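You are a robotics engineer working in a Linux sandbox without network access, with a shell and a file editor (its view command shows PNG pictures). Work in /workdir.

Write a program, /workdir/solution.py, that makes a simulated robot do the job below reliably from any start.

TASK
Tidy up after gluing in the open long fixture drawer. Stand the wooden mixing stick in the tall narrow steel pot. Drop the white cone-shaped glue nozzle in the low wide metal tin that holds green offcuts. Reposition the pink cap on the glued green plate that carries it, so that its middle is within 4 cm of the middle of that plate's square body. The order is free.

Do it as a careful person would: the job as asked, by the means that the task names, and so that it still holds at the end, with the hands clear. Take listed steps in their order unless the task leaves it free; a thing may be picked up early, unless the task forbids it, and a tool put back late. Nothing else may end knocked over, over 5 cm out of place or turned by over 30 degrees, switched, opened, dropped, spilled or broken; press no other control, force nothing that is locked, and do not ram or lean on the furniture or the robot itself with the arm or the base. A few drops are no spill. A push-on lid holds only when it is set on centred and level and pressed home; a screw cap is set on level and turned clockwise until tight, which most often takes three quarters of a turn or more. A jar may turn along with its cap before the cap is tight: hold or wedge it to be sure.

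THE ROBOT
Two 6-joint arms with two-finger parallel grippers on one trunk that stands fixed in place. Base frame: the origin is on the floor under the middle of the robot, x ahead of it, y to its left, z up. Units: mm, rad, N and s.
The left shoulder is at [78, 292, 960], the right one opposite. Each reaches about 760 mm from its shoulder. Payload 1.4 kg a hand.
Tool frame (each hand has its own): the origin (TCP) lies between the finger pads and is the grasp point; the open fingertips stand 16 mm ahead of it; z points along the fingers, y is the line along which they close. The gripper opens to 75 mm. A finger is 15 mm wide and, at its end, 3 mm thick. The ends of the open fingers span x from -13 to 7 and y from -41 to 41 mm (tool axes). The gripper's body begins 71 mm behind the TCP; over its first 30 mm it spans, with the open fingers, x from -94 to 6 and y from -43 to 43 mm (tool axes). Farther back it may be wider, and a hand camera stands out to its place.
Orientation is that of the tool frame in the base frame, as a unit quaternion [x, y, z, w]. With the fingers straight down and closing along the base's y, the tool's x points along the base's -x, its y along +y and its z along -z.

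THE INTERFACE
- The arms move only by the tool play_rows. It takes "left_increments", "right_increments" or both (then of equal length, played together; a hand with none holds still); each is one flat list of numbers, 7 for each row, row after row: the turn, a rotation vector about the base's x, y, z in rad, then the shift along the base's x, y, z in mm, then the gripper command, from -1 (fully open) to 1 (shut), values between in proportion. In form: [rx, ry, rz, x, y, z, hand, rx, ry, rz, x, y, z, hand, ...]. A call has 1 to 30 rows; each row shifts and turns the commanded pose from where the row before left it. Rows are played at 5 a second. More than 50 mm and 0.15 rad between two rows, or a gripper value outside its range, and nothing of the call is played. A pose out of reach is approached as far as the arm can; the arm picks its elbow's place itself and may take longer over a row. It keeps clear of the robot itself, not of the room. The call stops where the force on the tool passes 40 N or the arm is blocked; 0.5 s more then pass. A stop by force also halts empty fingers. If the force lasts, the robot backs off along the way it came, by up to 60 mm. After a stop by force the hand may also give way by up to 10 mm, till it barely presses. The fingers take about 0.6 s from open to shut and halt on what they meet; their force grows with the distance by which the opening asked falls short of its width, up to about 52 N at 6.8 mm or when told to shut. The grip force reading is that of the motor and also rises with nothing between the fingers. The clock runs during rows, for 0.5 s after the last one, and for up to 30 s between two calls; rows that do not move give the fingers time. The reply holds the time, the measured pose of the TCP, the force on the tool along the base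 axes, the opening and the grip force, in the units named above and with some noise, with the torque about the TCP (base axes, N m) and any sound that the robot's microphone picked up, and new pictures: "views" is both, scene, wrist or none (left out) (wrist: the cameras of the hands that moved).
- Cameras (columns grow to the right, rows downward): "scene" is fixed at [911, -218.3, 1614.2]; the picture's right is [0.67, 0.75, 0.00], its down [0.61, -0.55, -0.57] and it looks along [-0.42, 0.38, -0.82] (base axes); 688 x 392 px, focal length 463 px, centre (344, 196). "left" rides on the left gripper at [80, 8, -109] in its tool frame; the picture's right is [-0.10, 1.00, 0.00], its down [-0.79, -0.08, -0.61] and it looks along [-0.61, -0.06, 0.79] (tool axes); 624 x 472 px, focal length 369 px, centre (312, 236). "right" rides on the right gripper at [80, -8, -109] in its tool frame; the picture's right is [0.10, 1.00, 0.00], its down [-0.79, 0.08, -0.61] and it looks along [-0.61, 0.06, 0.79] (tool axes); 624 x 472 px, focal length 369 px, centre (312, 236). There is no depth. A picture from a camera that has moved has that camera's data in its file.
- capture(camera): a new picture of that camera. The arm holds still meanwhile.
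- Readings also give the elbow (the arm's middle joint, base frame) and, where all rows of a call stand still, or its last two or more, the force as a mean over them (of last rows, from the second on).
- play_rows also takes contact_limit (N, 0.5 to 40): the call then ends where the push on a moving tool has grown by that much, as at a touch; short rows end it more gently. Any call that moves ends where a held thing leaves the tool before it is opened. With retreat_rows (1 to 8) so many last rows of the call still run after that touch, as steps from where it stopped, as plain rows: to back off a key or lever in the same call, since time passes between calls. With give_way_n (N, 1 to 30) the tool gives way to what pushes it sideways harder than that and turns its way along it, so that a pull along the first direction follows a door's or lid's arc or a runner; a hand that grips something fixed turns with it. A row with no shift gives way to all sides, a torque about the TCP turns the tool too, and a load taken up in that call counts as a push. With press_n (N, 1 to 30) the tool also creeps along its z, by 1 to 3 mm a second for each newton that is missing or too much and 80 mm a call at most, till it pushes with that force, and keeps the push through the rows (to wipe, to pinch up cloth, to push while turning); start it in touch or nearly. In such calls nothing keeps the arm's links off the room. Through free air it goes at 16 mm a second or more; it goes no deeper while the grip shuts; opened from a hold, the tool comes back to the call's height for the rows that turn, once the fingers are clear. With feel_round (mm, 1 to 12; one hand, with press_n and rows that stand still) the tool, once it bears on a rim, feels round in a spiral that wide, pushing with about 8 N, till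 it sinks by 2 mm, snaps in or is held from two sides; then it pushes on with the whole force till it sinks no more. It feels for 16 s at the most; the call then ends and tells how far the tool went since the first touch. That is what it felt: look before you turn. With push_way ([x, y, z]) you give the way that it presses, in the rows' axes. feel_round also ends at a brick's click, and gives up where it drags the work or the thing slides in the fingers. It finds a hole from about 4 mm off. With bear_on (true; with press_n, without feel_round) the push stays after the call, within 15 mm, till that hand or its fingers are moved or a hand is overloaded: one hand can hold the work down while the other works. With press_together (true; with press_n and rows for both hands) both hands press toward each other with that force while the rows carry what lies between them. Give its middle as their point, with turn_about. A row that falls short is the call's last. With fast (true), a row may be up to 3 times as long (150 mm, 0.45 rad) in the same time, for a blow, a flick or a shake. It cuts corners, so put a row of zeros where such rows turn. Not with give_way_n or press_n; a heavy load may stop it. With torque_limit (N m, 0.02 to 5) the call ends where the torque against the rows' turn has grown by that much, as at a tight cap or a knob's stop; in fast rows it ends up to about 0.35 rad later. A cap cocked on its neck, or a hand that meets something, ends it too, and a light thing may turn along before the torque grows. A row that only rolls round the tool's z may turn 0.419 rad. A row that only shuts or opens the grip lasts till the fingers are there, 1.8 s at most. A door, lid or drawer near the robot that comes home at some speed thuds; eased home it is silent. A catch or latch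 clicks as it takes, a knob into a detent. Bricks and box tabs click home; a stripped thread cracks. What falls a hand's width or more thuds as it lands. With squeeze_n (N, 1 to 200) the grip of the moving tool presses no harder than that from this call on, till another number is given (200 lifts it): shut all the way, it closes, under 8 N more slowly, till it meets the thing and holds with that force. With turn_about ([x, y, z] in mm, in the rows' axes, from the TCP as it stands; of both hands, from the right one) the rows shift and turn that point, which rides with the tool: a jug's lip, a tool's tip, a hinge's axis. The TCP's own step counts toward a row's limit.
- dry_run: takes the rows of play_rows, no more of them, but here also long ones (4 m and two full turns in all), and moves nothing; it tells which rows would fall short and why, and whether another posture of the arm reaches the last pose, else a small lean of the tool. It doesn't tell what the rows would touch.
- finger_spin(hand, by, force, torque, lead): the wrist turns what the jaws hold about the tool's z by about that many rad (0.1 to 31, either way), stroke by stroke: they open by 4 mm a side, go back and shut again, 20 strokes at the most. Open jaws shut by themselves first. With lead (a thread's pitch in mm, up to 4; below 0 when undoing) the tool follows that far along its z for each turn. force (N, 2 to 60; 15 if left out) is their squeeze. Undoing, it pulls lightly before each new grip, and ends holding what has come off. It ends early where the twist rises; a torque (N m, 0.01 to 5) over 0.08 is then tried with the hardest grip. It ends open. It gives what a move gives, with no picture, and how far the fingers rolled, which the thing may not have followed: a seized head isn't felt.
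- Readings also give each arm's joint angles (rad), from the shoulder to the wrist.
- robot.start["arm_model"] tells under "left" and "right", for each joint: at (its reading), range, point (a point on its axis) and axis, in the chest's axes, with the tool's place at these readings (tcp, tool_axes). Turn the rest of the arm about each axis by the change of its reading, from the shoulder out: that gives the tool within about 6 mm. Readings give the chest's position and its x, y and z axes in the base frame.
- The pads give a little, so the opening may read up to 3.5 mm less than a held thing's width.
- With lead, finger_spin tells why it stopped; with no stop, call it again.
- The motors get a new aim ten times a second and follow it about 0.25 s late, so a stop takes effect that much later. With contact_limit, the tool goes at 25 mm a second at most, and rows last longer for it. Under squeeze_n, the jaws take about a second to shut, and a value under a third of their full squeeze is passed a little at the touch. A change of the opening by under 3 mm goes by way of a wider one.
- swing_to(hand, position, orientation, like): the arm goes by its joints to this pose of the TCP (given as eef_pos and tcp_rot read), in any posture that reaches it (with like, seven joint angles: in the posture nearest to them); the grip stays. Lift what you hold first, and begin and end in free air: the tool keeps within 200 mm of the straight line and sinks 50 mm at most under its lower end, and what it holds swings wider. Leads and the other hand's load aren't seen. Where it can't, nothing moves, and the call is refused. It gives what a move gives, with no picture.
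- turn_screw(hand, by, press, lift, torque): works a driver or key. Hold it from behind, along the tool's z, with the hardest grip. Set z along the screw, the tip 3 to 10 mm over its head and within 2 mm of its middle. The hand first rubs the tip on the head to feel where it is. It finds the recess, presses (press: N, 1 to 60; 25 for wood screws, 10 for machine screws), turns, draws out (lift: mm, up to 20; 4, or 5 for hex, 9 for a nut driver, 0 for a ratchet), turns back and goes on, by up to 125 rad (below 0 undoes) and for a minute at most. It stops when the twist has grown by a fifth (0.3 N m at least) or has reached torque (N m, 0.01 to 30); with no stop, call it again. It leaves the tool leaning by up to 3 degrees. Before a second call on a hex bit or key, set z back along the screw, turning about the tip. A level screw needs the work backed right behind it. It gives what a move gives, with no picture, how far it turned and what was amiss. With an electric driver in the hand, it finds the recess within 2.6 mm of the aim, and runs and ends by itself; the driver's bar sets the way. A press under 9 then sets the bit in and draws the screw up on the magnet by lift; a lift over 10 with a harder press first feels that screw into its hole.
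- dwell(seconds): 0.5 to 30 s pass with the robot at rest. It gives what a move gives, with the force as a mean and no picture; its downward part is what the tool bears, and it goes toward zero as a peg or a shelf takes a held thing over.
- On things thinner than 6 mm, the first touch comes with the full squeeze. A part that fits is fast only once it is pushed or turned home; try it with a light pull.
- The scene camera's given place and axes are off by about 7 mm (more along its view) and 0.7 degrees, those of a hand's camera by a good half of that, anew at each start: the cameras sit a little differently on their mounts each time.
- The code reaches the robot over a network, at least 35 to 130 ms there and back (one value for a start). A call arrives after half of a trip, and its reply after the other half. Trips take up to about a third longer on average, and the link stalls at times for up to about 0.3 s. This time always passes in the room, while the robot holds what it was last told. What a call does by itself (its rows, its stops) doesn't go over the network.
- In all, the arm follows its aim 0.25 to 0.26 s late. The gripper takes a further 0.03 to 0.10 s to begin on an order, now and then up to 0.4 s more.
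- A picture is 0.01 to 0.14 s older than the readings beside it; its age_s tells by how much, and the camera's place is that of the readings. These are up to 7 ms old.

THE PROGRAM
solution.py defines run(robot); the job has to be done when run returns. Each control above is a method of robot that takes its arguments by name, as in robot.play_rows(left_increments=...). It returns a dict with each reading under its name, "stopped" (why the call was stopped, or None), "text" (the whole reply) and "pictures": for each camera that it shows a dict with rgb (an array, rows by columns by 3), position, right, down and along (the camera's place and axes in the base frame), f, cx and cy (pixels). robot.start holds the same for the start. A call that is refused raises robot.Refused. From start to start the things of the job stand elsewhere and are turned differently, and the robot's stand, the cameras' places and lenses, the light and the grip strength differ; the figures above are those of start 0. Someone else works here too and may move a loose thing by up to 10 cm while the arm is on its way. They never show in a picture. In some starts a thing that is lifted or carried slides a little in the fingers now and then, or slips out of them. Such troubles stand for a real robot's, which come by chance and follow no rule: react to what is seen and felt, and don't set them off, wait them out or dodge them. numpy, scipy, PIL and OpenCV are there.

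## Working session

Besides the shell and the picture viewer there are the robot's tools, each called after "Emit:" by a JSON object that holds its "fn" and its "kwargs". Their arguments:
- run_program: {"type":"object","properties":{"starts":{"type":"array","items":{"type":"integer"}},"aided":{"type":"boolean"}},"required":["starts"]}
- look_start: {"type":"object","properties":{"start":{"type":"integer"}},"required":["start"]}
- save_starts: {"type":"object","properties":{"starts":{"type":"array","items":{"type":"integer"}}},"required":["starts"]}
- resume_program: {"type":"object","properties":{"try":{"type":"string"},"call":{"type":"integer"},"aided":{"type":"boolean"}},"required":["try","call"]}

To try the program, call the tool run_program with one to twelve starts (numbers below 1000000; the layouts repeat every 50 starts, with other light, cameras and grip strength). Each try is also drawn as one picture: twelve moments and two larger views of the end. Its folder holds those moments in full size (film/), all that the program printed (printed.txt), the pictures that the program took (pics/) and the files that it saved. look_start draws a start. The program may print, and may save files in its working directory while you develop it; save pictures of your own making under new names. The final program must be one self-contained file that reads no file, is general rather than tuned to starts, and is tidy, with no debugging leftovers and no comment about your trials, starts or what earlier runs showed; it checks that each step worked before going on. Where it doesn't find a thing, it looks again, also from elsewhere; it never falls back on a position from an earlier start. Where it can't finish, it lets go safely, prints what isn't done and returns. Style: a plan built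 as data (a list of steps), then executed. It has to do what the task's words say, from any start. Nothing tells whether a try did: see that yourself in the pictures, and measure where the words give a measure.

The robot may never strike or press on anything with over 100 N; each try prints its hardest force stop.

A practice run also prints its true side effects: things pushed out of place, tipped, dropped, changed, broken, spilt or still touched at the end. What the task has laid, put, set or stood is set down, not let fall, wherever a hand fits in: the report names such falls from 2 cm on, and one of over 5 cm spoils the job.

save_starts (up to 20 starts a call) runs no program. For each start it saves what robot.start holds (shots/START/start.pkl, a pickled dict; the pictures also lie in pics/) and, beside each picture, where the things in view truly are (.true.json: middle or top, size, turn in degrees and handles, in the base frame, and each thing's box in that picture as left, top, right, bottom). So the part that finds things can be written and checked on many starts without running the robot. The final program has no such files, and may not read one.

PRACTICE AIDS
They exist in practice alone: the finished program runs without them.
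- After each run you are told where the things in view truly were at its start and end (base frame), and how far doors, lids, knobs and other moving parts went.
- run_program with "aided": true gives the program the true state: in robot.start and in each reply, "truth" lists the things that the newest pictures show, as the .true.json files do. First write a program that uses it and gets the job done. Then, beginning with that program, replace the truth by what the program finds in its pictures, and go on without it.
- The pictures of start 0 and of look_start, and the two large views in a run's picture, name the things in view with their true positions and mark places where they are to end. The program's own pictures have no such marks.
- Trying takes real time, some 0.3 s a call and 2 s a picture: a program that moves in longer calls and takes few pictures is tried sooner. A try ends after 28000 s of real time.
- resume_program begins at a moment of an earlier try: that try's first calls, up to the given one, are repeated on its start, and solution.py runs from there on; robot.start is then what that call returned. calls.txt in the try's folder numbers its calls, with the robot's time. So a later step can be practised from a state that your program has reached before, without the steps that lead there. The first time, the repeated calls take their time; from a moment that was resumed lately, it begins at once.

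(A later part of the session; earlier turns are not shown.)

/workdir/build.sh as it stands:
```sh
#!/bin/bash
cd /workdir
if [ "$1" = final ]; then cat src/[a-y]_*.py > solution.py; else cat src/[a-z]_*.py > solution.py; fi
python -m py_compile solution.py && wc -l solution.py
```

```bash
cd /workdir && cat src/d_things.py src/z_dev.py
```

```text
# ---------------------------------------------------------------- the things

def mean_seen(values, seen):
    return (values * seen).sum(-1) / (seen.sum(-1) + 1e-3)


class Thing:
    """A round thing of the job. Its pose is its middle and its axis; at rest it has a spot (x, y, heading)."""
    name, step, headings, pushes, caution, slack = "", 5.0, [0.0], [0.0], 0.15, 1.2
    sure, faint = 0.35, 0.2   # the matches that are enough anywhere, and where the thing is expected

    def __init__(self):
        self.middle = self.axis = self.hunch = self.taken_from = None
        self.found = self.handled = self.stowed = False
        self.vague, self.views = 0.0, []

    def place_at(self, middle, axis, vague=0.0):
        self.middle, self.axis, self.vague, self.hunch, self.found = middle, axis, vague, middle, True

    def lying(self, spots):
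        raise NotImplementedError

    def distance(self, points):
        raise NotImplementedError

    def evidence(self, view, middle, axis, blur):
        """How well each pose matches the picture (0 to 1), and which share of it the camera sees."""
        raise NotImplementedError

    def share_seen(self, view):
        return self.match([view], self.middle[None], self.axis[None])[1][0]

    def match(self, views, middle, axis, blur=0.0):
        """The match over all views, the nearer ones counting more, and the largest share seen."""
        total, weights, most = np.zeros((3, len(middle)))
        for view in views:
            shown = np.flatnonzero((abs(view.pixel(middle) - view.centre) < view.centre + 30).all(-1))
            for part in batches(shown, 3000):
                good, seen = self.evidence(view, middle[part], axis[part], blur)
                weight = seen * np.minimum(1.2 * view.focal / length(middle[part] - view.place), 1.5)
                total[part] += good * weight
                weights[part] += weight
                most[part] = np.maximum(most[part], seen)
        return total / (weights + self.caution) * ramp(most, 0.1, 0.7), most

    def best_of(self, views, trials, steps, pose, least_blur, doubt=lambda trials: 0):
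        """Climbs from the best of these trials, each marked down by its doubt. Returns the match and the pose."""
        chance, steps = np.random.default_rng(0), np.array(steps, float)
        for keep, brood in ((300, 6), (60, 15), (20, 30), (8, 50), (4, 80), (2, 120), (1, 1)):
            blur = max(0.7 * steps.max(), least_blur)
            scores = self.match(views, *pose(trials), blur)[0] - doubt(trials)
            trials = trials[np.argsort(-scores)[:5000]]
            if keep > 20:
                trials = trials[np.sort(np.unique(np.round(trials / steps / 3), axis=0, return_index=True)[1])]
            trials, steps = trials[:keep], steps * 0.65
            if keep > 1:
                trials = np.r_[trials, chance.normal(np.repeat(trials, brood, 0), steps)]
        middle, axis = pose(trials)
        return scores.max(), middle[0], axis[0]

    def search(self, views):
        """The best match at rest anywhere in the drawer."""
        return self.search_over(views)

    def search_over(self, views, *slopes):
        grid = np.arange(RAIL_X + 4, 100, self.step), np.arange(-225, 525, self.step)
        spots = np.concatenate([self.likely(views, combinations(*grid, [angle], *slopes)) for angle in self.headings])
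        return self.best_of(views, spots, self.step * np.r_[1, 1, 0.03, [0.03] * len(slopes)], self.lying, self.slack + 0.8)

    def search_nearby(self, views):
        """The best match at rest close to where it was, or pushed along its length, where it would still match in part."""
        spot = self.spot()
        steps = np.r_[2.5, 2.5, [0.06] * len(spot[2:])]
        trials = combinations(self.pushes, range(-3, 4), range(-3, 4), *[range(-2, 3)] * len(spot[2:]))
        spots = spot + steps * trials[:, 1:]
        spots[:, :2] += trials[:, :1] * self.axis[:2]
        return self.best_of(views, spots, steps, self.lying, self.slack,
                            lambda spots: 0.15 * ramp(length((spots - spot)[:, :2]), 10, 60))

    def spot(self):
        return np.r_[self.middle[:2], np.arctan2(*self.axis[1::-1])]

    def likely(self, views, spots):
        return spots


class Rod(Thing):
    """A long thing; profile gives its radius along its axis."""
    profile, pushes = np.zeros((2, 2)), range(-90, 91, 15)

    @property
    def half(self):
        return self.profile[-1, 0]

    def distance(self, points):
        along = np.clip((points - self.middle) @ self.axis, -self.half, self.half)
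        return length(points - self.middle - along[..., None] * self.axis) - np.interp(along, *self.profile.T)

    def balls(self, middle, axis):
        along = np.linspace(2 - self.half, self.half - 2, 8)
        return np.c_[middle + along[:, None] * axis, np.interp(along, *self.profile.T)]

    def probes(self, view, middle, axis, blur, stations):
        """Pixels on the axis at the stations, pairs just inside and outside the sides and the two ends,
        and which of these pairs are in sight."""
        spine = middle[:, None] + stations[:, None] * axis[:, None]
        pixels, far = view.pixel(spine), length(spine - view.place)
        ends = view.pixel(middle[:, None] + np.array([[-self.half], [self.half]]) * axis[:, None])
        along, scale = unit(ends[:, 1:] - ends[:, :1]), view.focal / far
        across, radius = along[..., ::-1] * [1, -1], np.interp(stations, *self.profile.T) * scale
        gap = np.maximum(blur * scale, 1.3)
        inner, outer = np.maximum(radius - gap, 0)[..., None] * across, (radius + gap)[..., None] * across
        end_on = abs(dot(unit(middle - view.place), axis))[:, None]
        bulge = self.profile[[0, -1], 1] * scale[:, [0, -1]] * end_on
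        outward, gap = along * [[-1], [1]], 1.5 * gap[:, [0, -1], None]
        ends = ends + bulge[..., None] * outward
        inside = np.concatenate([pixels - inner, pixels + inner, ends - gap * outward], 1)
        outside = np.concatenate([pixels - outer, pixels + outer, ends + gap * outward], 1)
        seen = view.seen(inside, np.c_[far, far, far[:, [0, -1]]]) * view.sample(view.clear, outside)
        return pixels, inside, outside, seen * (1 - ramp(end_on, 0.75, 0.95))


class Stick(Rod):
    name, headings, slack = "mixing stick", np.radians(np.arange(0, 180, 6)), 1.6
    profile, slopes = np.array([(-75, 4.3), (75, 4.3)]), np.radians(np.r_[-56:-7:8, 8:57:8])

    def lying(self, spots):
        """It lies flat, or, where the spots also give a slope, leans on something with its lower end on the ground."""
        slope = spots[:, 3:].sum(1, keepdims=True)
        axis = heading(spots[:, 2]) * np.cos(slope) - UP * np.sin(slope)
        ground = ground_at(spots[:, :2] + self.half * np.sign(slope) * axis[:, :2])
        return np.c_[spots[:, :2], ground + 5.5 + self.half * abs(axis[:, 2])], axis

    def spot(self):
        return np.r_[super().spot(), -np.arcsin(self.axis[2])] if self.axis[2] else super().spot()

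    def search(self, views):
        flat = super().search(views)
        if self.handled and flat[0] < 0.65:
            leaning = self.search_over(views, self.slopes)
            if leaning[0] > flat[0] + 0.1:
                return leaning
        return flat

    def likely(self, views, spots):
        fields = [cv2.dilate(view.wood * view.clear, np.ones((9, 9), np.uint8)) for view in views]
        for stations, keep in (([0], 20000), ([-50, -25, 25, 50], 2000)):
            middle, axis = self.lying(spots)
            wood = sum(view.at(field, middle + station * axis) for view, field in zip(views, fields) for station in stations)
            spots = spots[np.argsort(-wood)[:keep]]
        return spots

    def evidence(self, view, middle, axis, blur):
        stations = np.linspace(-68, 68, 6 if blur > 2.5 else 12)
        _, inside, outside, seen = self.probes(view, middle, axis, blur, stations)
        seen[:, -2:] *= len(stations) / 4
        contrast = view.sample(view.wood, inside) - view.sample(view.wood, outside)
        return mean_seen(contrast, seen), seen.sum(-1) / (2.5 * len(stations))


class Nozzle(Rod):
    name, headings, caution, sure, faint = "glue nozzle", np.radians(np.arange(0, 360, 10)), 1.2, 0.26, 0.07
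    profile = np.array([(-42.5, 10.5), (-30.5, 10.5), (-30, 8.5), (42.5, 1.7)])

    def lying(self, spots):
        return np.c_[spots[:, :2], ground_at(spots) + 6.8], unit(heading(spots[:, 2]) - 0.12 * UP)

    def evidence(self, view, middle, axis, blur):
        body = [-35, -20, -2, 16, 34] if blur > 2.5 else [-39, -33, -26, -17, -8, 1, 10, 19, 28, 37]
        stations = np.array([-64, -53, *body, 53, 64.0])
        spine, inside, outside, seen = self.probes(view, middle, axis, blur, stations)
        contrast = view.sample(view.light, inside) - view.sample(view.light, outside)
        edge = np.maximum(ramp(contrast, 0.03, 0.3), 0.6 * ramp(-contrast, 0.05, 0.3))
        sides, sides_seen = (part[:, :-2].reshape(len(middle), 2, -1) for part in (edge, seen))
        goes_on = (sides * sides_seen)[..., [[0, 1], [-1, -2]]].min(-1).mean(-1)
        outline = np.sort(mean_seen(sides[..., 2:-2], sides_seen[..., 2:-2]) - 0.7 * goes_on) @ [0.75, 0.25]
        outline = outline.clip(0) * (1 - 0.25 * ((1 - edge) * seen)[:, -2:].sum(-1))
        spine, shown, body = spine[:, 2:-2], sides_seen[..., 2:-2].min(1), np.array(body)
        white = mean_seen(view.sample(view.white, spine), shown * np.where(body < -10, 1, 0.3))
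        cone, bend = shown[:, body > -30], np.diff(view.sample(view.light, spine[:, body > -30]), 2)
        uneven = mean_seen(abs(bend), cone[:, 2:] * cone[:, 1:-1] * cone[:, :-2])
        return (outline * white * (1 - 0.8 * ramp(uneven, 0.04, 0.2 + 0.05 * blur))) ** 2, shown.mean(-1)

    def likely(self, views, spots):
        return spots[spots[:, 0] > RAIL_X + 10]


class Round(Thing):
    """A squat thing that stands upright."""
    radius = height = 0.0

    @property
    def top(self):
        return self.middle[2] + self.height / 2

    def lying(self, spots):
        return vec(spots[:, 0], spots[:, 1], ground_at(spots) + self.height / 2), np.tile(UP, (len(spots), 1))

    def distance(self, points):
        beside, above = length((points - self.middle)[..., :2]) - self.radius, points[..., 2] - self.top
        return np.hypot(np.maximum(beside, 0), np.maximum(above, 0)) + np.minimum(np.maximum(beside, above), 0)

    @staticmethod
    def ring(axis, count):
        first = unit(np.cross(axis, [0.6, 0.8, 0.01]))[:, None]
        angles = np.linspace(0, 2 * np.pi, count, endpoint=False)[:, None]
        return first * np.cos(angles) + np.cross(axis[:, None], first) * np.sin(angles)


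class Cap(Round):
    name, radius, height, step = "pink cap", 35.5, 26.0, 8.0

    def balls(self, middle, axis):
        return np.c_[middle + (self.radius - 12) * self.ring(axis[None], 8)[0], np.full(8, 14.0)]

    def evidence(self, view, middle, axis, blur):
        out, ray = self.ring(axis, 32), unit(middle - view.place)[:, None]
        side = np.sign(dot(out, ray) * -dot(axis[:, None], ray))[..., None]
        gap = np.maximum(blur, 1.5 * length(middle - view.place) / view.focal)[:, None, None]
        edge = middle[:, None] + (11.2 * side - 2.3) * axis[:, None] + (34.1 - 1.7 * side) * out
        inside, outside = edge - gap * out, edge + gap * out
        seen = view.seen(view.pixel(inside), length(inside - view.place) - 5) * view.at(view.clear, outside)
        return mean_seen(view.at(view.pink, inside) - view.at(view.pink, outside), seen), seen.mean(-1)


class Vessel(Round):
    """An open metal vessel, known by its bright rim over a plain grey wall."""
    step, slack = 2.5, 0.0

    def likely(self, views, spots):
        return spots[spots[:, 0] < -100 - self.radius]

    def distance(self, points):
        return np.hypot(length((points - self.middle)[..., :2]) - self.radius + 1, np.maximum(points[..., 2] - self.top, 0)) - 1

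    def evidence(self, view, middle, axis, blur):
        out = self.ring(axis, 20 if blur > 1.5 else 48)
        rim = middle[:, None] + UP * self.height / 2 + (self.radius - 1) * out
        on = view.pixel(rim)
        across = unit(view.pixel(rim + np.cross(UP, out)) - on)[..., ::-1] * [1, -1]
        gap = np.maximum(2.5 * view.focal / length(rim - view.place), 2.0)[..., None] * across
        seen = view.sample(view.clear, on + gap) * view.sample(view.clear, on - gap)
        bright = view.sample(view.light, on)
        one, other = bright - view.sample(view.light, on + gap), bright - view.sample(view.light, on - gap)
        edge = np.maximum(ramp(np.minimum(one, other), 0, 0.15), 0.6 * ramp(abs(one - other), 0.08, 0.35))
        upper, lower = view.pixel(rim - 10 * UP), view.pixel(rim - 22 * UP)
        plain = 1 - ramp(abs(view.sample(view.light, upper) - view.sample(view.light, lower)), 0.15, 0.5)
        plain *= 1 - ramp(view.sample(view.tint, upper), 0.17, 0.3)
        return mean_seen(edge, seen) * mean_seen(plain, seen * view.sample(view.clear, lower)) ** 2, seen.mean(-1)


class Pot(Vessel):
    name, radius, height, sure, faint = "steel pot", 28.0, 75.0, 0.3, 0.18


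class Tin(Vessel):
    name, radius, height, sure, faint = "scrap tin", 45.0, 50.0, 0.25, 0.15

    def evidence(self, view, middle, axis, blur):
        good, seen = super().evidence(view, middle, axis, blur)
        inside = view.pixel(middle[:, None] + 4 * UP + 18 * self.ring(axis, 14))
        no_offcuts = view.sample(view.clear, inside).mean(-1) * (1 - view.sample(view.near_green, inside).max(-1))
        return good * (1 - 0.7 * no_offcuts), seen




# ---- development hooks
import pickle, time, traceback
_LOG=[];_T={};_OUT=open('dev.txt','w');_S={}
_NAMES={'mixing stick':'mixing stick','glue nozzle':'glue nozzle','pink cap':'pink cap','steel pot':'stick pot','scrap tin':'scrap tin'}
_RW=turn(UP*np.radians(-45))
np.set_printoptions(precision=1,suppress=True,linewidth=200)
def _p(*a): print('[%3d %4.0f]'%(_S.get('n',0),_S.get('t',0)),*a,file=_OUT,flush=True)
def _truth(r):
    if 'truth' not in r: return
    if 'o' not in _S:
        c=np.array([t for t in r['truth'] if t['name']=='glued right-hand green plate'][0]['centre'][:2])+[34,119.5]
        _S['o']=np.r_[np.array([646,4.7])+_RW[:2,:2]@(np.round(_RW[:2,:2].T@(c-[653,96.7])/50)*50),0]
    for t in r['truth']:
        if t['name'] in _NAMES.values():
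            m=(np.array(t['centre'])-_S['o'])@_RW
            a=_RW.T@turn(UP*np.radians(t.get('yaw',0)))@turn(np.array([np.radians(t.get('tilt',0)),0,0]))@UP
            if t['name'] in _T and length(m-_T[t['name']][0])>3 and not (_S['b'].held and _NAMES[_S['b'].held.name]==t['name']): _p('  TRUE moved',t['name'],_T[t['name']][0],'->',m,a)
            _T[t['name']]=(m,a)
_DROP={}
def _RNG(s): return np.random.default_rng(int(s.start['pictures']['scene']['rgb'].sum())+_S['n'])
class _Robot:
    def __init__(s,r): s.r=r;s.start=r.start;s.Refused=r.Refused
    def __getattr__(s,k):
        def f(**kw):
            b=_S['b'];rows=np.reshape(kw.get('left_increments',[]),(-1,7))
            if b and b.held and b.held.name in _DROP and abs(rows[:,:6]).sum()>1:
                _S.setdefault('left',int(_RNG(s).integers(*_DROP[b.held.name])));_S['left']-=len(rows)
                if _S['left']<0:
                    n=len(rows)+_S.pop('left');del _DROP[b.held.name]
                    if n: s.r.play_rows(left_increments=rows[:n].ravel().tolist())
                    s.r.play_rows(left_increments=[0,0,0,0,0,0,max(-1,1-2*(b.arm.opening+12)/75)]*4);_p('FORCED DROP at',b.arm.pose()[0])
                    r=s.r.play_rows(left_increments=[0,0,0,0,0,0,1]*5);r['stopped']='forced drop';_S['n']+=2+bool(n);return r
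            r=getattr(s.r,k)(**kw);_S['n']=_S.get('n',0)+1;_S['t']=r.get('t',0);_truth(r)
            ex=[l for l in r['text'].split('\n') if l and not l.startswith(('t:','left_','right_','chest','left joints','right joints','truth'))]
            if (ex and k!='capture') or r['stopped']: _p('  REPLY',r['stopped'],[e[:160] for e in ex[:3]])
            return r
        return f
def _err(th,m,a):
    if _NAMES[th.name] not in _T: return ''
    tm,ta=_T[_NAMES[th.name]];return 'err %s %.0fdeg'%(m-tm,np.degrees(np.arccos(min(abs(a@ta),1))))
def _wrap(cls,name,after):
    f=getattr(cls,name)
    def g(s,*a,**k):
        t=time.process_time();r=f(s,*a,**k);after(s,r,time.process_time()-t,*a);return r
    setattr(cls,name,g)
def _pack(v): return (cv2.imencode('.png',v.rgb)[1],v.focal,v.centre,v.place,v.axes,np.packbits(v.clear>0.5),v.support)
def _looked(b,r,t):
    _LOG.append(dict(n=_S['n'],views=[_pack(v) for v in b.views],truth=dict(_T),held=b.held and b.held.name,hold=b.hold,pose=b.arm.pose(),joints=b.arm.joints,opening=b.arm.opening,
        est={th.name:(th.middle,th.axis,th.stowed) for th in b.things}))
    _p('look',len(_LOG)-1,'sup %d fits %d'%(b.views[0].support,b.arm.fits),b.arm.pose()[0].round().astype(int))
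_wrap(Bench,'look',_looked)
_wrap(Bench,'__init__',lambda b,r,t,*a:_S.update(b=b))
_wrap(Thing,'best_of',lambda th,r,t,v,tr,*a:(sys._getframe(2).f_code.co_name not in('search_nearby','search') or r[0]<th.sure+.05 or th.name=='glue nozzle' or (_NAMES[th.name] in _T and length(r[1]-_T[_NAMES[th.name]][0])>6)) and _p('   ',sys._getframe(2).f_code.co_name,th.name,len(v),'%.2f'%r[0],_err(th,*r[1:]) or r[1],'%.1fs'%t))
_wrap(Bench,'missing',lambda b,r,t,*a:r and _p('MISSING',[x.name for x in r]))
_wrap(Arm,'follow',lambda a,r,t,c,p:(p<7 or length(a.pose(a.wanted)[0]-a.pose()[0])>7) and _p('    miss',np.round((a.wanted-a.joints)*57.3,1),a.pose(a.wanted)[0]-a.pose()[0]))
_F=[]
_wrap(Arm,'play',lambda a,r,t,aims:_F.append(dict(n=_S['n'],t=_S['t'],wanted=a.wanted,joints=a.joints,offset=a.offset,miss=a.pose(a.wanted)[0]-a.pose()[0],opening=a.opening,held=bool(_S['b'].held),force=r['left_ft_force'],torque=r['left_wrist_torque'])))
_wrap(Arm,'set_grip',lambda a,r,t,o,*x:o==0 and _p('grip',o,'->',a.opening))
_wrap(Errand,'best_grasp',lambda e,r,t,*a:_p('grasp',r[0],'z',np.round(r[1][:,2],2).tolist(),'y',np.round(r[1][:,1],2).tolist(),'hold',r[3][0],'gap %.0f'%e.bench.gaps(e.bench.arm.solve(r[0],r[1])[0],e.opening,without=[e.thing]),'room %.0f'%e.bench.arm.solve(r[0],r[1])[1],'%.1fs'%t))
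_wrap(SweepCap,'is_done',lambda e,r,t,*a:r or _p('NEEDS sweep',e.bench.cap.middle))
_wrap(Errand,'choose_put',lambda e,r,t,*a:_p('put',r[0],'z',np.round(r[1][:,2],2).tolist(),'axis',np.round(r[1]@e.bench.hold[1],2).tolist(),'gap %.0f'%e.bench.gaps(e.bench.arm.solve(r[0],r[1])[0],e.release,without=[e.thing]),'room %.0f'%e.bench.arm.solve(r[0],r[1])[1],'%.1fs'%t))
import sys
_FORCE={}
def _force():
    k=int(_S['seed'])
    if 'lean' in _FORCE:
        g=DropNozzle.grasps;want=_FORCE['lean'][k%len(_FORCE['lean'])]
        def grasps(e):
            p,R,w,c,a=g(e);return p,R,w,c+(0 if e.thing.handled else 8*abs(np.degrees(np.arcsin(abs(R[:,2,1])))-want)),a
        DropNozzle.grasps=grasps
    if 'short' in _FORCE:
        s=_FORCE['short'][k%len(_FORCE['short'])];K=CentreCap.kinds;gr=CentreCap.grasps;_p('FORCED short',s)
        def grasps(e):
            e.kinds=K if e.thing.handled else np.array([(*s,0)]);p,R,w,c,a=gr(e)
            return p,R,w,c+(0 if e.thing.handled else 400*(R[:,2,2]+.42)**2),a
        CentreCap.grasps=grasps
    if 'push' in _FORCE:
        pu=CentreCap.pick_up;goal=np.array([*_FORCE['push'][k%len(_FORCE['push'])],815.])
        def pick_up(e):
            if _S.get('pushed'): return pu(e)
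            _S['pushed']=1;b=e.bench;a=b.arm;c=e.thing.middle;ah=unit(goal-c);R=slanted(np.array([np.arctan2(ah[1],ah[0])]),np.radians([68.]),np.array([[1]]))
            p=(c-52*ah)[None];p[:,2]+=816-lowest_tip(p,R,40);p,R=p[0],R[0];q=goal-42*ah;q[2]=p[2]
            while a.solve(q,R)[1]<-3: q=q-2*ah
            b.travel(a.solve(p+50*UP,R)[0]);a.set_grip(40,4);a.line(p,R,8);a.line(q,R,8);a.line(q-30*ah,R,8);a.line(q-40*ah+50*UP,R,8);a.set_grip(OPEN,4);e.thing.found=False
            raise Trouble('pushed')
        CentreCap.pick_up=pick_up
    if 'capto' in _FORCE:
        r0=CentreCap.rests;to=_FORCE['capto'][k%len(_FORCE['capto'])];lg=CentreCap.let_go_at
        def rests(e):
            if _S.get('capput'): return r0(e)
            m,a=e.thing.lying(np.array([to],float));return m+UP,a,36*UP[None],np.zeros(1)
        def let_go_at(e,*a): lg(e,*a);_S['capput']=1
        CentreCap.rests,CentreCap.let_go_at=rests,let_go_at
_run=run;_print=print
def print(*a,**k):
    _print(*a,**k)
    if 'file' not in k: _p('PRINT',*a)
def run(robot):
    _S['b']=None;_truth(robot.start);_S['seed']=robot.start['pictures']['scene']['rgb'].sum();_force()
    try: _run(_Robot(robot))
    except Exception: _print(traceback.format_exc()[-300:]);_p(traceback.format_exc())
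    finally: import resource;_p('maxrss',resource.getrusage(0).ru_maxrss//1000);pickle.dump(_LOG,open('log.pkl','wb'));pickle.dump(_F,open('fric.pkl','wb'))
```

```bash
cd /workdir && cat src/c_arm.py
```

```text
# ---------------------------------------------------------------- the arm

OPEN = 75.0
PAD = np.array([-2.0, 0.0, 8.0])
TIP_CORNERS = np.array([(7.0, 0, 16), (-10, 0, 16)])
NO_LOAD = np.zeros((0, 4))
TIP_BALLS = np.array([(3.0, 2, 12, 4), (-7, 2, 12, 4)])
FINGER_BALLS = np.array([(x, side, z, r) for z, side, r, xs in [(0, 3.5, 3.5, (3, -6, -16)), (-15, 5.5, 5.5, (1, -12, -26)),
                                                              (-30, 8, 8, (-1, -20, -38)), (-50, 12, 12, (-5, -30, -55, -78))]
                         for x in xs], float)
PALM_BALLS = np.array([(x, y, -86, 17) for x in (-10, -44, -78) for y in (-28, 0, 28)]
                      + [(-44, 0, z, 32) for z in (-115, -145, -175)]
                      + [(x, 5, -121, 8) for x in (0, 20, 40, 60)] + [(87, 8, -118, 19)], float)
LINK_RADII = np.array([50.0, 40, 40, 45, 38, 42])
FINGER_OUTLINE = np.array([[(-9, -0.4, 11), (-35, 0.8, -21)], [(5, 4.3, 12), (6, 6.8, -4)], [(6, 8.7, -12), (6, 17.7, -34)]])
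FRICTION = np.radians([0.18, 0.8, 0.26, 0.27, 0.34, 0.28])   # how far each moving joint trails its aim
MOST_OFFSET = np.array([14, 14, 14, 0.04, 0.04, 0.04])

# What the readings are off by: the joints, the arm's foot, the camera on its mount, and the rest at this posture.
JOINTS, FOOT, MOUNT, REST = slice(0, 6), slice(6, 9), slice(9, 15), slice(15, 21)
LASTING = np.arange(21) < REST.start
USUAL_ERRORS = np.r_[np.radians([1, 0.7, 0.7, 3, 2, 1.5]), 14, 14, 4, [0.007] * 3, 2.5, 2.5, 5, [0.004] * 3, [1.5] * 3]


def both_fingers(points, opening):
    """Points of one finger, given from its inner face, on both fingers."""
    one = np.array(points, float)
    one[:, 1] += opening / 2
    other = one.copy()
    other[:, 1] *= -1
    return np.r_[one, other]


def read_pose(reply, side):
    return np.array(reply[side + "_eef_pos"], float), Rotation.from_quat(reply[side + "_tcp_rot"]).as_matrix()


class Kinematics:
    """The chain of one arm in the base frame: a swivel, three pitch joints, a wrist yaw and a roll."""

    def __init__(self, start, side):
        model = start["arm_model"][side]
        points, axes, at = np.array(model["point"]) + start["chest position"], np.array(model["axis"]), model["at"]
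        self.range = np.array(model["range"])[[0, 1, 3, 4, 5, 6]]
        self.foot = np.r_[points[0, :2], points[1, 2]]
        self.shoulder = length(points[1] - self.foot)
        forearm = points[4] - points[3]
        self.upper, self.fore = length(points[3] - points[1]), length(forearm)
        self.bend = at[1] + at[3] - np.arctan2(length(forearm[:2]), forearm[2])
        self.wrist = abs((points[5] - points[4]) @ np.cross(axes[4], axes[5]))
        centre = points[5] + axes[5] * ((points[4] - points[5]) @ axes[5])
        self.tool = np.array(model["tool_axes"]) @ (np.array(model["tcp"]) + start["chest position"] - centre)

    def chain(self, joints):
        """The tool's place and axes, and the middles of the balls that cover the links."""
        q = np.moveaxis(np.asarray(joints, float), -1, 0)[..., None]
        out = heading(-q[0, ..., 0])

        def way(pitch):
            return np.sin(pitch) * out + np.cos(pitch) * UP

        elbow = self.foot + self.shoulder * out + self.upper * way(q[1])
        wrist = elbow + self.fore * way(q[1] + q[2] - self.bend)
        down, ahead = way(q[1] + q[2] + q[3]), way(q[1] + q[2] + q[3] - np.pi / 2)
        centre = wrist + self.wrist * down
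        z = np.sin(q[4]) * down - np.cos(q[4]) * np.cross(UP, out)
        x = -np.cos(q[5]) * ahead + np.sin(q[5]) * np.cross(z, ahead)
        axes = np.stack([x, np.cross(z, x), z], -1)
        links = np.stack([elbow, (2 * elbow + wrist) / 3, (elbow + 2 * wrist) / 3, wrist, centre, centre + 62 * ahead], -2)
        return centre + axes @ self.tool, axes, links

    def solve(self, place, axes):
        """The joints for a pose of the tool, and by how many mm the arm could stretch farther."""
        centre = place - axes @ self.tool - self.foot
        bearing = np.arctan2(centre[..., 1], centre[..., 0])
        out, z = heading(bearing), axes[..., 2]
        tilt = np.arctan2(dot(z, out), -z[..., 2])
        yaw = np.pi / 2 + np.arcsin(np.clip(dot(z, np.cross(UP, out)), -1, 1))
        far = length(centre[..., :2]) - self.shoulder - self.wrist * np.sin(tilt)
        high = centre[..., 2] + self.wrist * np.cos(tilt)
        span = np.hypot(far, high)
        fold = np.arccos(np.clip((span ** 2 - self.upper ** 2 - self.fore ** 2) / (2 * self.upper * self.fore), -1, 1))
        lift = np.arctan2(far, high) - np.arctan2(self.fore * np.sin(fold), self.upper + self.fore * np.cos(fold))
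        ahead = out * np.cos(tilt)[..., None] + UP * np.sin(tilt)[..., None]
        roll = np.arctan2(-dot(axes[..., 1], ahead), -dot(axes[..., 0], ahead))
        joints = vec(-bearing, lift, fold + self.bend, np.pi - tilt - lift - fold - self.bend, yaw, roll)
        return joints, self.upper + self.fore - span


class Arm:
    """One arm in the drawer's frame. It learns from its camera where it truly is, and moves against its friction."""

    def __init__(self, robot, side, origin, axes, reply):
        self.robot, self.side, self.origin, self.axes = robot, side, origin, axes
        self.kinematics = Kinematics(robot.start, side)
        self.errors, self.spread = np.zeros(21), np.diag(USUAL_ERRORS ** 2)
        self.grip, self.fits, self.sightings = OPEN, 0, []
        self.read(reply)
        self.take_up_from_here()
        place, axes = read_pose(robot.start, side)
        lens = View(robot.start["pictures"][side])
        self.lens_place, self.lens_axes = (lens.place - place) @ axes, axes.T @ lens.axes

    def read(self, reply):
        self.reading = read_pose(reply, self.side)
        self.joints = self.kinematics.solve(*self.reading)[0]
        self.opening, self.grip_force = reply[self.side + "_width"], reply[self.side + "_finger_force"]

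    def take_up_from_here(self):
        self.aim, self.wanted = self.reading, self.joints
        self.senses, self.offset = np.zeros(6), np.array([0, 0, 2.0, 0, 0, 0])

    # Where it is.

    def pose(self, joints=None, errors=None):
        """The true place and axes of the tool at these joint readings."""
        errors = self.errors if errors is None else errors
        place, axes, _ = self.kinematics.chain((self.joints if joints is None else joints) + errors[..., JOINTS])
        rest = errors[..., REST]
        return (place - self.origin) @ self.axes + errors[..., FOOT] + rest[..., 3:], turn(rest[..., :3]) @ self.axes.T @ axes

    def solve(self, place, axes):
        """The joint readings for a true pose, and the room (as mm) that is left to the reach and the joints' ends."""
        rest = self.errors[REST]
        joints, spare = self.kinematics.solve((place - self.errors[FOOT] - rest[3:]) @ self.axes.T + self.origin,
                                              self.axes @ turn(-rest[:3]) @ axes)
        joints = joints - self.errors[JOINTS]
        low, high = self.kinematics.range.T
        return joints, np.minimum(spare - 6, 150 * np.minimum(joints - low, high - joints).min(-1) - 3)

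    def balls(self, joints, opening, load=NO_LOAD):
        """Balls that cover the load (given in the tool's frame), the fingers but for their tips, the hand and the links."""
        place, axes = self.pose(joints)
        local = np.r_[load, both_fingers(FINGER_BALLS, opening), PALM_BALLS]
        hand = place[..., None, :] + local[:, :3] @ np.swapaxes(axes, -1, -2)
        links = self.kinematics.chain(joints + self.errors[JOINTS])[2]
        middles = np.concatenate([hand, (links - self.origin) @ self.axes + self.errors[FOOT]], -2)
        return middles, np.r_[local[:, 3], LINK_RADII]

    def camera(self, joints, errors):
        place, axes = self.pose(joints, errors)
        mount = errors[..., MOUNT]
        return (place + apply(axes, self.lens_place + mount[..., 3:] @ self.lens_axes.T),
                axes @ self.lens_axes @ turn(mount[..., :3]))

    def learn(self, view, field, edges, parts, strict):
        """Corrects the named parts of the errors by where these edges lie in the picture; returns the fit's support."""
        steps = np.zeros(21)
        steps[parts] = 1e-4
        places, axes = self.camera(view.joints, self.errors + np.diag(steps))
        slope = np.c_[turn_between(view.axes, axes) @ view.axes, (places - view.place) @ view.axes].T / 1e-4
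        spread = slope @ self.spread @ slope.T + np.diag([1e-3] * 3 + [0.3] * 3) ** 2
        fit = fit_camera(view, field, edges, spread, strict)
        if not fit:
            return 0
        gain = self.spread @ slope.T @ np.linalg.inv(spread)
        self.errors = self.errors + gain @ fit[0]
        self.spread = self.spread - gain @ (spread - fit[1]) @ gain.T
        view.place, view.axes = self.camera(view.joints, self.errors)
        return fit[2]

    def learn_from_plates(self, view):
        self.errors, self.spread = self.errors * LASTING, self.spread * np.outer(LASTING, LASTING) + np.diag(USUAL_ERRORS * ~LASTING) ** 2
        view.place, view.axes = self.camera(view.joints, self.errors)
        view.support = self.learn(view, view.green, plate_edges(view), slice(None), True)
        return view.support

    def reconsider(self):
        """Works the errors out afresh, beginning with the newest view, and keeps that if the views fit it clearly better."""
        errors, spread, views = self.errors, self.spread, self.sightings
        places, axes, supports = zip(*((view.place, view.axes, view.support) for view in views))
        self.errors, self.spread = np.zeros(21), np.diag(USUAL_ERRORS ** 2)
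        self.errors[MOUNT] = errors[MOUNT]
        if (self.learn_from_plates(views[-1]) > 1.1 * supports[-1] + 8
                and sum(map(self.learn_from_plates, views)) > 1.15 * sum(supports) + 15):
            self.fits = sum(view.support > 0 for view in views)
            return
        self.errors, self.spread = errors, spread
        for view, *state in zip(views, places, axes, supports):
            view.place, view.axes, view.support = state

    def see(self, picture, empty):
        """The view of the hand's camera, after learning from the fingers' and the plates' outlines in it."""
        view = View(picture, *self.camera(self.joints, self.errors))
        view.joints = self.joints
        view.clear[int(0.74 * len(view.clear)):] = 0
        if empty and self.opening > OPEN - 3:
            place, axes = self.pose()
            points = np.linspace(FINGER_OUTLINE[:, 0], FINGER_OUTLINE[:, 1], 8, axis=1).reshape(-1, 3)
            along = both_fingers(np.repeat(unit(np.diff(FINGER_OUTLINE, axis=1)[:, 0]), 8, 0), 0)
            out = both_fingers(np.repeat([(0, -1, 0), (0, 1, 0), (0, 1, 0)], 8, 0), 0)
            edges = place + both_fingers(points, self.opening) @ axes.T, along @ axes.T, out @ axes.T
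            self.learn(view, -1.5 * view.light, edges, MOUNT, False)
        place, axes = self.pose()
        border = int(np.clip(5 * np.sqrt(self.spread[MOUNT, MOUNT][3, 3]), 4, 14))
        for piece in ([(6, 0, 16), (5, 4, 16), (6, 9, -12), (6, 0, -50), (-9, 0, 14), (-60, 0, -50)],
                      [(6, 9, -12), (6, 28, -55), (6, 0, -55)]):
            for finger in np.split(both_fingers(piece, self.opening), 2):
                view.hide(place + finger @ axes.T, border)
        hide_overhead(view)
        self.fits += self.learn_from_plates(view) > 0
        self.sightings = sorted(self.sightings, key=lambda earlier: earlier.support)[-4:] + [view]
        self.reconsider()
        return view

    # How it moves.

    def play(self, aims, **options):
        """Plays a row for each of these poses in the base frame, or more where the step is too long for one."""
        rows = []
        for place, axes in aims:
            twist, shift = turn_between(self.aim[1], axes), place - self.aim[0]
            parts = int(max(length(twist) / 0.14, length(shift) / 45)) + 1
            rows += [[*twist / parts, *shift / parts, 1 - 2 * self.grip / OPEN]] * parts
            self.aim = place, axes
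        for first in range(0, len(rows), 30):
            reply = self.robot.play_rows(**{self.side + "_increments": np.ravel(rows[first:first + 30]).tolist()}, **options)
            self.read(reply)
            if reply["stopped"] or "out of reach" in reply["text"]:
                self.take_up_from_here()
                raise Trouble(reply["stopped"] or "a pose is out of reach")
        return reply

    def follow(self, corners, pace):
        """Goes straight by the joints through these readings, by at most pace mm a row, and learns from where it ends."""
        aims = []
        for corner in corners:
            places, axes, _ = self.kinematics.chain(np.linspace(self.wanted, corner, 9))
            far = max(length(np.diff(places, axis=0)).max(), 270 * length(turn_between(axes[:-1], axes[1:])).max())
            self.senses = np.where(abs(corner - self.wanted) > 0.001, np.sign(corner - self.wanted), self.senses)
            aims += list(np.linspace(self.wanted, corner, int(8 * far / pace) + 2)[1:] + FRICTION * self.senses)
            self.wanted = corner
        places, axes, _ = self.kinematics.chain(aims + aims[-1:])
        self.play(zip(places + self.offset[:3], turn(self.offset[3:]) @ axes))
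        place, axes, _ = self.kinematics.chain(self.wanted)
        behind = np.r_[place - self.reading[0], turn_between(self.reading[1], axes)]
        self.offset = np.clip(self.offset + 0.5 * behind, -MOST_OFFSET, MOST_OFFSET)

    @property
    def miss(self):
        return length(self.pose(self.wanted)[0] - self.pose()[0])

    def settle(self, within, tries=3):
        """Works off what friction has left between the readings and where they are wanted."""
        for _ in range(tries):
            if self.miss > within:
                behind = self.wanted - self.joints
                self.senses = np.where(abs(behind) > 0.003, np.sign(behind), self.senses)
                self.follow([self.wanted], 20)
        if self.miss > 9:
            raise Trouble("something holds the arm up")

    def line(self, place, axes, pace):
        """Takes the tool straight to a pose nearby."""
        start, begun = self.pose(self.wanted)
        shares = np.linspace(0, 1, int(length(place - start) / pace) + 2)[1:, None]
        joints, room = self.solve(start + shares * (place - start), turn(shares * turn_between(begun, axes)) @ begun)
        if room.min() < -4:
            raise Trouble("a straight move leaves the arm's reach")
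        self.follow(joints, 1.5 * pace)

    def hold_still(self, rows, **options):
        return self.play([self.aim] * rows, **options)

    def set_grip(self, opening, rows, **options):
        self.grip = opening
        self.hold_still(rows, **options)

    def open_to(self, opening):
        """Opens the fingers. From a light hold the gripper may ignore a small change, so it then squeezes first."""
        def still_holds():
            return self.grip_force > 7 and 0 < opening - self.opening < 3.5

        self.set_grip(opening, 5)
        if still_holds():
            self.set_grip(0, 5, squeeze_n=200)
            self.set_grip(opening, 5)
        if still_holds():
            raise Trouble("the fingers do not open")
```

```bash
cd /workdir && cat dev/lg.sh dev/sum.sh dev/force.sh; ls runs | tail -8; dev/lg.sh 042_start473 1 200 170
```

```text
#!/bin/bash
# lg.sh run [from [to]] : lines of calls from..to
awk -v a=${2:-0} -v b=${3:-9999} '{n=substr($0,2,3)+0; if(n>=a&&n<=b) print}' /workdir/runs/$1/dev.txt | tr -s ' ' | sed 's/ [0-9.]*s$//; s/^\[ *\([0-9]*\) [0-9]*\]/\1/' | cut -c1-${4:-160}
#!/bin/bash
# sum.sh NNN : notable lines of each try
for d in /workdir/runs/$1_*; do echo "== $(basename $d) looks $(grep -c ' look ' $d/dev.txt)"; grep -E "PRINT|REPLY|MISSING|TRUE|Error" $d/dev.txt | grep -v "all done" | tr -s ' ' | cut -c1-${2:-150}; done
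#!/bin/bash
cd /workdir; ./build.sh; python - "$1" <<'Q'
import sys
s=open('/workdir/solution.py').read()
open('/workdir/solution.py','w').write(s.replace("_FORCE={}","_FORCE="+sys.argv[1]))
Q
041_start436
041_start437
041_start439
042_start451
042_start458
042_start464
042_start473
042_start476
2 search_over steel pot 1 0.60 err [6.3 1.5 0.5] 0deg
2 search_over scrap tin 1 0.52 err [ 2.2 -1.9 0. ] 0deg
2 search_over pink cap 1 0.61 err [-0.3 0. 0. ] 0deg
2 search_over mixing stick 1 0.54 err [ 3.5 2.5 -0.5] 0deg
2 search_over glue nozzle 1 0.14 err [ 2.9 -2.5 -0.2] 1deg
5 look 0 sup 106 fits 1 [-143 -113 931]
7 look 1 sup 167 fits 2 [-167 76 994]
9 look 2 sup 116 fits 3 [-101 85 906]
9 search_over steel pot 4 0.59 err [6.2 1.3 0.5] 0deg
9 search_over scrap tin 4 0.51 err [ 1.9 -2.5 0. ] 0deg
9 search_over pink cap 4 0.86 err [0.6 0. 0. ] 0deg
9 search_over mixing stick 4 0.78 err [ 0.8 1.8 -0.5] 0deg
9 search_over glue nozzle 4 0.28 err [ 1.6 0.5 -0.2] 2deg
12 look 3 sup 93 fits 4 [-189 -17 884]
12 search_over steel pot 5 0.35 err [-1.9 3. 0.5] 0deg
12 search_over scrap tin 5 0.52 err [ 1.7 -2.1 0. ] 0deg
12 search_over mixing stick 5 0.82 err [ 0.1 -0.5 -0.5] 0deg
12 search_over glue nozzle 5 0.36 err [ 0.2 0.2 -0.2] 2deg
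14 TRUE moved stick pot [-228.4 -189.3 797. ] -> [-177.5 -153.9 797. ] [0. 0. 1.]
15 TRUE moved stick pot [-177.5 -153.9 797. ] -> [-164.8 -145.5 797. ] [0. 0. 1.]
15 look 4 sup 41 fits 5 [-248 -187 889]
15 search_over steel pot 5 0.68 err [-3. 0.8 0.5] 0deg
15 search_over scrap tin 5 0.51 err [ 1.7 -2.1 0. ] 0deg
17 look 5 sup 124 fits 6 [-268 218 934]
17 search_over steel pot 5 0.68 err [-3. 0.8 0.5] 0deg
17 search_over scrap tin 5 0.46 err [-1.6 -0.5 0. ] 0deg
19 look 6 sup 109 fits 7 [-219 199 972]
19 search_over steel pot 5 0.67 err [-3. 0.8 0.5] 0deg
19 search_over scrap tin 5 0.45 err [-0.2 -1. 0. ] 0deg
22 look 7 sup 46 fits 8 [-164 -136 890]
22 search_over steel pot 5 0.65 err [-1.8 0.4 0.5] 0deg
22 grasp [-203.3 -0.5 782.2] z [0.07, 0.34, -0.94] y [-1.0, -0.03, -0.09] hold [35. 0. 3.7] gap 16 room 56
24 look 8 sup 57 fits 9 [-205 -16 845]
24 search_nearby glue nozzle 2 0.29 err [-2. 2.6 -0.2] 3deg
24 grasp [-206.3 1.8 782.2] z [0.06, 0.35, -0.94] y [-0.99, -0.05, -0.09] hold [35. 0. 3.7] gap 16 room 57
31 miss [ 0. 0.4 0.2 -0. -0.1 0.1] [-1.6 -1.4 -3.9]
33 grip 0 -> 20.0
35 put [-209.5 269.3 834.5] z [0.2, 0.87, -0.45] axis [-0.17, -0.62, -0.77] gap 18 room 43
37 look 9 sup 82 fits 10 [-210 268 894]
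37 put [-209.5 269.3 834.5] z [0.2, 0.87, -0.45] axis [-0.17, -0.62, -0.77] gap 18 room 42
42 miss [-0.1 0. 0.1 0.3 -0.1 0. ] [-1.6 0.3 -1.7]
45 grip 0 -> 0.1
48 miss [ 0. 0.2 1.1 -0.3 -0.1 0.1] [-1.9 -2.2 -8.1]
50 look 10 sup 121 fits 11 [-226 224 900]
50 is_in_vessel glue nozzle 2 0.34 err [ 3.1 -0.6 -7.7] 43deg
56 TRUE moved pink cap [-60.1 69.5 815. ] -> [ 38.2 85.8 815. ] [0. 0. 1.]
56 miss [ 0.1 0.9 -0.9 1.1 -0.2 0.1] [-0.7 -2.3 -7.7]
59 PRINT set the pink cap on the plate's middle: pushed
62 look 11 sup 95 fits 12 [-89 72 891]
62 search_over pink cap 2 0.83 err [ 0.1 -1.3 0. ] 0deg
65 look 12 sup 80 fits 13 [-52 108 935]
65 search_over pink cap 3 0.89 err [-0.2 -1.3 0. ] 0deg
65 PRINT set the pink cap on the plate's middle: there is no room to take the pink cap and put it down
69 look 13 sup 61 fits 14 [-20 41 878]
69 search_over pink cap 2 0.86 err [ 0. -0.9 0. ] 0deg
73 look 14 sup 88 fits 15 [-98 25 932]
73 search_over pink cap 3 0.89 err [-0.3 -1.1 0. ] 0deg
73 PRINT set the pink cap on the plate's middle: there is no room to take the pink cap and put it down
76 look 15 sup 87 fits 16 [-92 14 914]
76 search_over pink cap 2 0.83 err [-0.4 -0.7 0. ] 0deg
79 look 16 sup 73 fits 17 [-51 87 893]
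79 search_over pink cap 3 0.88 err [-0.4 -0.8 0. ] 0deg
79 PRINT set the pink cap on the plate's middle: there is no room to take the pink cap and put it down
80 NEEDS sweep [ 37.7 85. 815. ]
80 grasp [ -83.2 -147. 819.1] z [0.42, 0.17, -0.89] y [0.91, -0.0, 0.42] hold [38.6 -0. 19.8] gap 4 room 34
83 look 17 sup 48 fits 18 [ -95 -153 884]
83 search_nearby pink cap 2 0.17 err [-1.7 2.9 0. ] 0deg
83 grasp [ -82.4 -145. 819.1] z [0.42, 0.18, -0.89] y [0.91, 0.0, 0.42] hold [38.6 -0. 19.8] gap 4 room 35
89 miss [-0. 0.7 -0.7 0.7 -0.2 -0.2] [-0.7 -0.2 -4.3]
92 grip 0 -> 6.8
93 miss [ 0.1 -0.7 -0.2 -0.1 -0. 0.2] [ 3.1 -1.7 8.7]
94 put [ 23.8 -15.8 836.7] z [0.87, -0.37, -0.33] axis [0.49, 0.85, -0.17] gap 6 room 27
96 measure_hold mixing stick 1 0.29 err [ 1.1 3.9 -2.5] 31deg
96 look 18 sup 32 fits 19 [-16 -84 864]
96 search_nearby steel pot 2 0.00 err [2.7 5.5 0.5] 0deg
96 search_nearby pink cap 2 0.17 err [-1.6 3. 0. ] 0deg
96 MISSING ['pink cap']
99 measure_hold mixing stick 1 0.60 err [-0.5 1.6 -1.7] 10deg
99 look 19 sup 71 fits 20 [-60 47 860]
99 search_over pink cap 2 0.82 err [-1.3 -0.6 0. ] 0deg
104 measure_hold mixing stick 1 0.45 err [-0. 0.4 -2. ] 7deg
104 look 20 sup 103 fits 21 [-109 24 953]
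104 search_over pink cap 3 0.87 err [-0.9 -0.4 0. ] 0deg
104 put [ 35.3 -19.9 835.3] z [0.96, -0.18, -0.2] axis [0.38, 0.91, -0.17] gap -2 room 34
104 PRINT sweep the pink cap within reach: there is no clear way for the arm
104 NEEDS sweep [ 37.3 85.3 815. ]
104 NEEDS sweep [ 37.3 85.3 815. ]
106 measure_hold mixing stick 1 0.51 err [ 0.3 -1.3 -3.9] 0deg
106 look 21 sup 65 fits 22 [-149 -130 889]
106 search_over steel pot 2 0.54 err [-1.5 0.4 0.5] 0deg
109 measure_hold mixing stick 1 0.46 err [ 1.3 -1.3 -2.9] 1deg
109 look 22 sup 61 fits 23 [-150 -92 902]
109 search_over steel pot 3 0.59 err [-0.4 0.2 0.5] 0deg
109 put [ 35.3 -19.9 835.3] z [0.96, -0.18, -0.2] axis [0.38, 0.91, -0.17] gap -2 room 36
109 PRINT sweep the pink cap within reach: there is no clear way for the arm
109 NEEDS sweep [ 37.3 85.3 815. ]
109 NEEDS sweep [ 37.3 85.3 815. ]
111 measure_hold mixing stick 1 0.51 err [ 1.2 -0.6 -2.4] 2deg
111 look 23 sup 80 fits 24 [-153 -119 895]
111 search_over steel pot 2 0.63 err [-0.4 0.1 0.5] 0deg
114 measure_hold mixing stick 1 0.37 err [ 0.9 -1.6 -5.4] 4deg
114 look 24 sup 41 fits 25 [-143 -151 899]
114 search_over steel pot 3 0.70 err [-0.7 0.1 0.5] 0deg
114 put [ 35.3 -19.9 835.3] z [0.96, -0.18, -0.2] axis [0.38, 0.91, -0.17] gap -2 room 36
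116 measure_hold mixing stick 1 0.15 err [-1.5 2.5 -1.8] 45deg
116 look 25 sup 32 fits 26 [ 5 -93 864]
116 search_nearby steel pot 2 0.00 err [-7.6 -1. 0.5] 0deg
116 search_nearby pink cap 2 0.17 err [-1.7 2.9 0. ] 0deg
116 MISSING ['pink cap']
118 measure_hold mixing stick 1 0.55 err [-1. 2.2 -1.7] 12deg
118 look 26 sup 62 fits 27 [-51 24 892]
118 search_over pink cap 2 0.81 err [-0.9 -0.9 0. ] 0deg
120 measure_hold mixing stick 1 0.52 err [-0.9 -0.8 -2.5] 21deg
120 look 27 sup 80 fits 28 [-104 105 951]
120 search_over pink cap 3 0.83 err [-1.5 -0.9 0. ] 0deg
120 put [ 32.7 -17.9 835.5] z [0.97, -0.11, -0.2] axis [0.38, 0.91, -0.17] gap -1 room 39
122 measure_hold mixing stick 1 0.20 err [-2. 2.4 -2.2] 42deg
122 look 28 sup 34 fits 29 [ 3 -89 863]
122 search_nearby steel pot 2 0.00 err [-3.1 9.9 0.5] 0deg
122 search_nearby pink cap 2 0.17 err [-1.7 2.9 0. ] 0deg
122 MISSING ['pink cap']
122 put [ 32.7 -17.9 835.5] z [0.97, -0.11, -0.2] axis [0.38, 0.91, -0.17] gap -1 room 40
125 miss [ 0. 0.1 -0.6 0.9 0. -0.3] [1. 0.2 0.3]
126 TRUE moved pink cap [ 38.2 85.8 815. ] -> [ 26.9 85.8 815. ] [0. 0. 1.]
127 TRUE moved pink cap [ 26.9 85.8 815. ] -> [ 4.9 85.1 815. ] [0. 0. 1.]
128 TRUE moved pink cap [ 4.9 85.1 815. ] -> [-17.7 85.1 815. ] [0. 0. 1.]
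132 measure_hold mixing stick 1 0.59 err [-0.1 1.7 -1.3] 11deg
132 look 29 sup 51 fits 30 [-31 44 931]
132 search_over pink cap 2 0.80 err [0.3 0.2 0. ] 0deg
135 measure_hold mixing stick 1 0.51 err [-1.1 1.4 -4. ] 22deg
135 look 30 sup 95 fits 31 [-120 81 918]
135 search_over pink cap 3 0.83 err [-1.3 -0.5 0. ] 0deg
135 put [-175.8 -132.3 886.2] z [0.57, -0.73, -0.38] axis [0.0, 0.0, -1.0] gap 39 room 66
137 measure_hold mixing stick 1 0.43 err [-0.8 -2.5 -0.8] 2deg
137 look 31 sup 0 fits 31 [-175 -130 980]
137 put [-175.8 -132.3 886.2] z [0.57, -0.73, -0.38] axis [0.0, 0.0, -1.0] gap 39 room 66
140 miss [-0.2 -0.2 0.5 -0.6 -0.5 -0.2] [-0.6 0.4 0.6]
143 grip 0 -> 0.0
146 look 32 sup 52 fits 32 [-188 -184 1000]
146 is_in_vessel mixing stick 2 0.39 err [ -7.3 -11.7 1.5] 7deg
148 look 33 sup 101 fits 33 [-189 46 901]
150 look 34 sup 67 fits 34 [-94 52 891]
150 search_over pink cap 2 0.84 err [-0. -1.4 0. ] 0deg
152 miss [ 0.1 -0.3 -0.9 0.3 -0. 0.1] [3.3 0.5 9.5]
156 look 35 sup 105 fits 35 [-72 58 871]
156 search_over pink cap 3 0.89 err [-0.1 -0.6 0. ] 0deg
156 grasp [-20.7 83.3 820.3] z [0.81, 0.38, -0.44] y [-0.42, 0.91, 0.0] hold [4.4 0. 3.1] gap 12 room 19
158 look 36 sup 82 fits 36 [-69 63 863]
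158 search_nearby pink cap 2 0.39 err [-6.2 -1.8 0. ] 0deg
158 grasp [-26.8 82.2 820.3] z [0.81, 0.38, -0.44] y [-0.42, 0.91, 0.0] hold [4.4 0. 3.1] gap 12 room 24
164 miss [ 0. -0.1 0.2 -0.2 -0. 0. ] [-0. -0.6 -0. ]
167 grip 0 -> 72.5
169 put [ -9.8 4.7 821.3] z [0.83, 0.35, -0.44] axis [-0.0, -0.0, 1.0] gap 13 room 33
171 look 37 sup 51 fits 37 [ -7 1 857]
171 search_nearby steel pot 2 0.00 err [ 5.8 -7.9 0.5] 0deg
171 put [ -9.8 4.7 821.3] z [0.83, 0.35, -0.44] axis [-0.0, -0.0, 1.0] gap 13 room 36
175 miss [ 0.1 0.2 -0.1 -0.1 0.2 -0.2] [ 0.3 -0.4 -1.4]
179 grip 0 -> 0.2
182 look 38 sup 71 fits 38 [-66 -41 950]
182 search_over pink cap 2 0.86 err [-0.1 -0.6 0. ] 0deg
185 look 39 sup 115 fits 39 [-183 44 876]
185 PRINT all done
185 maxrss 421
```

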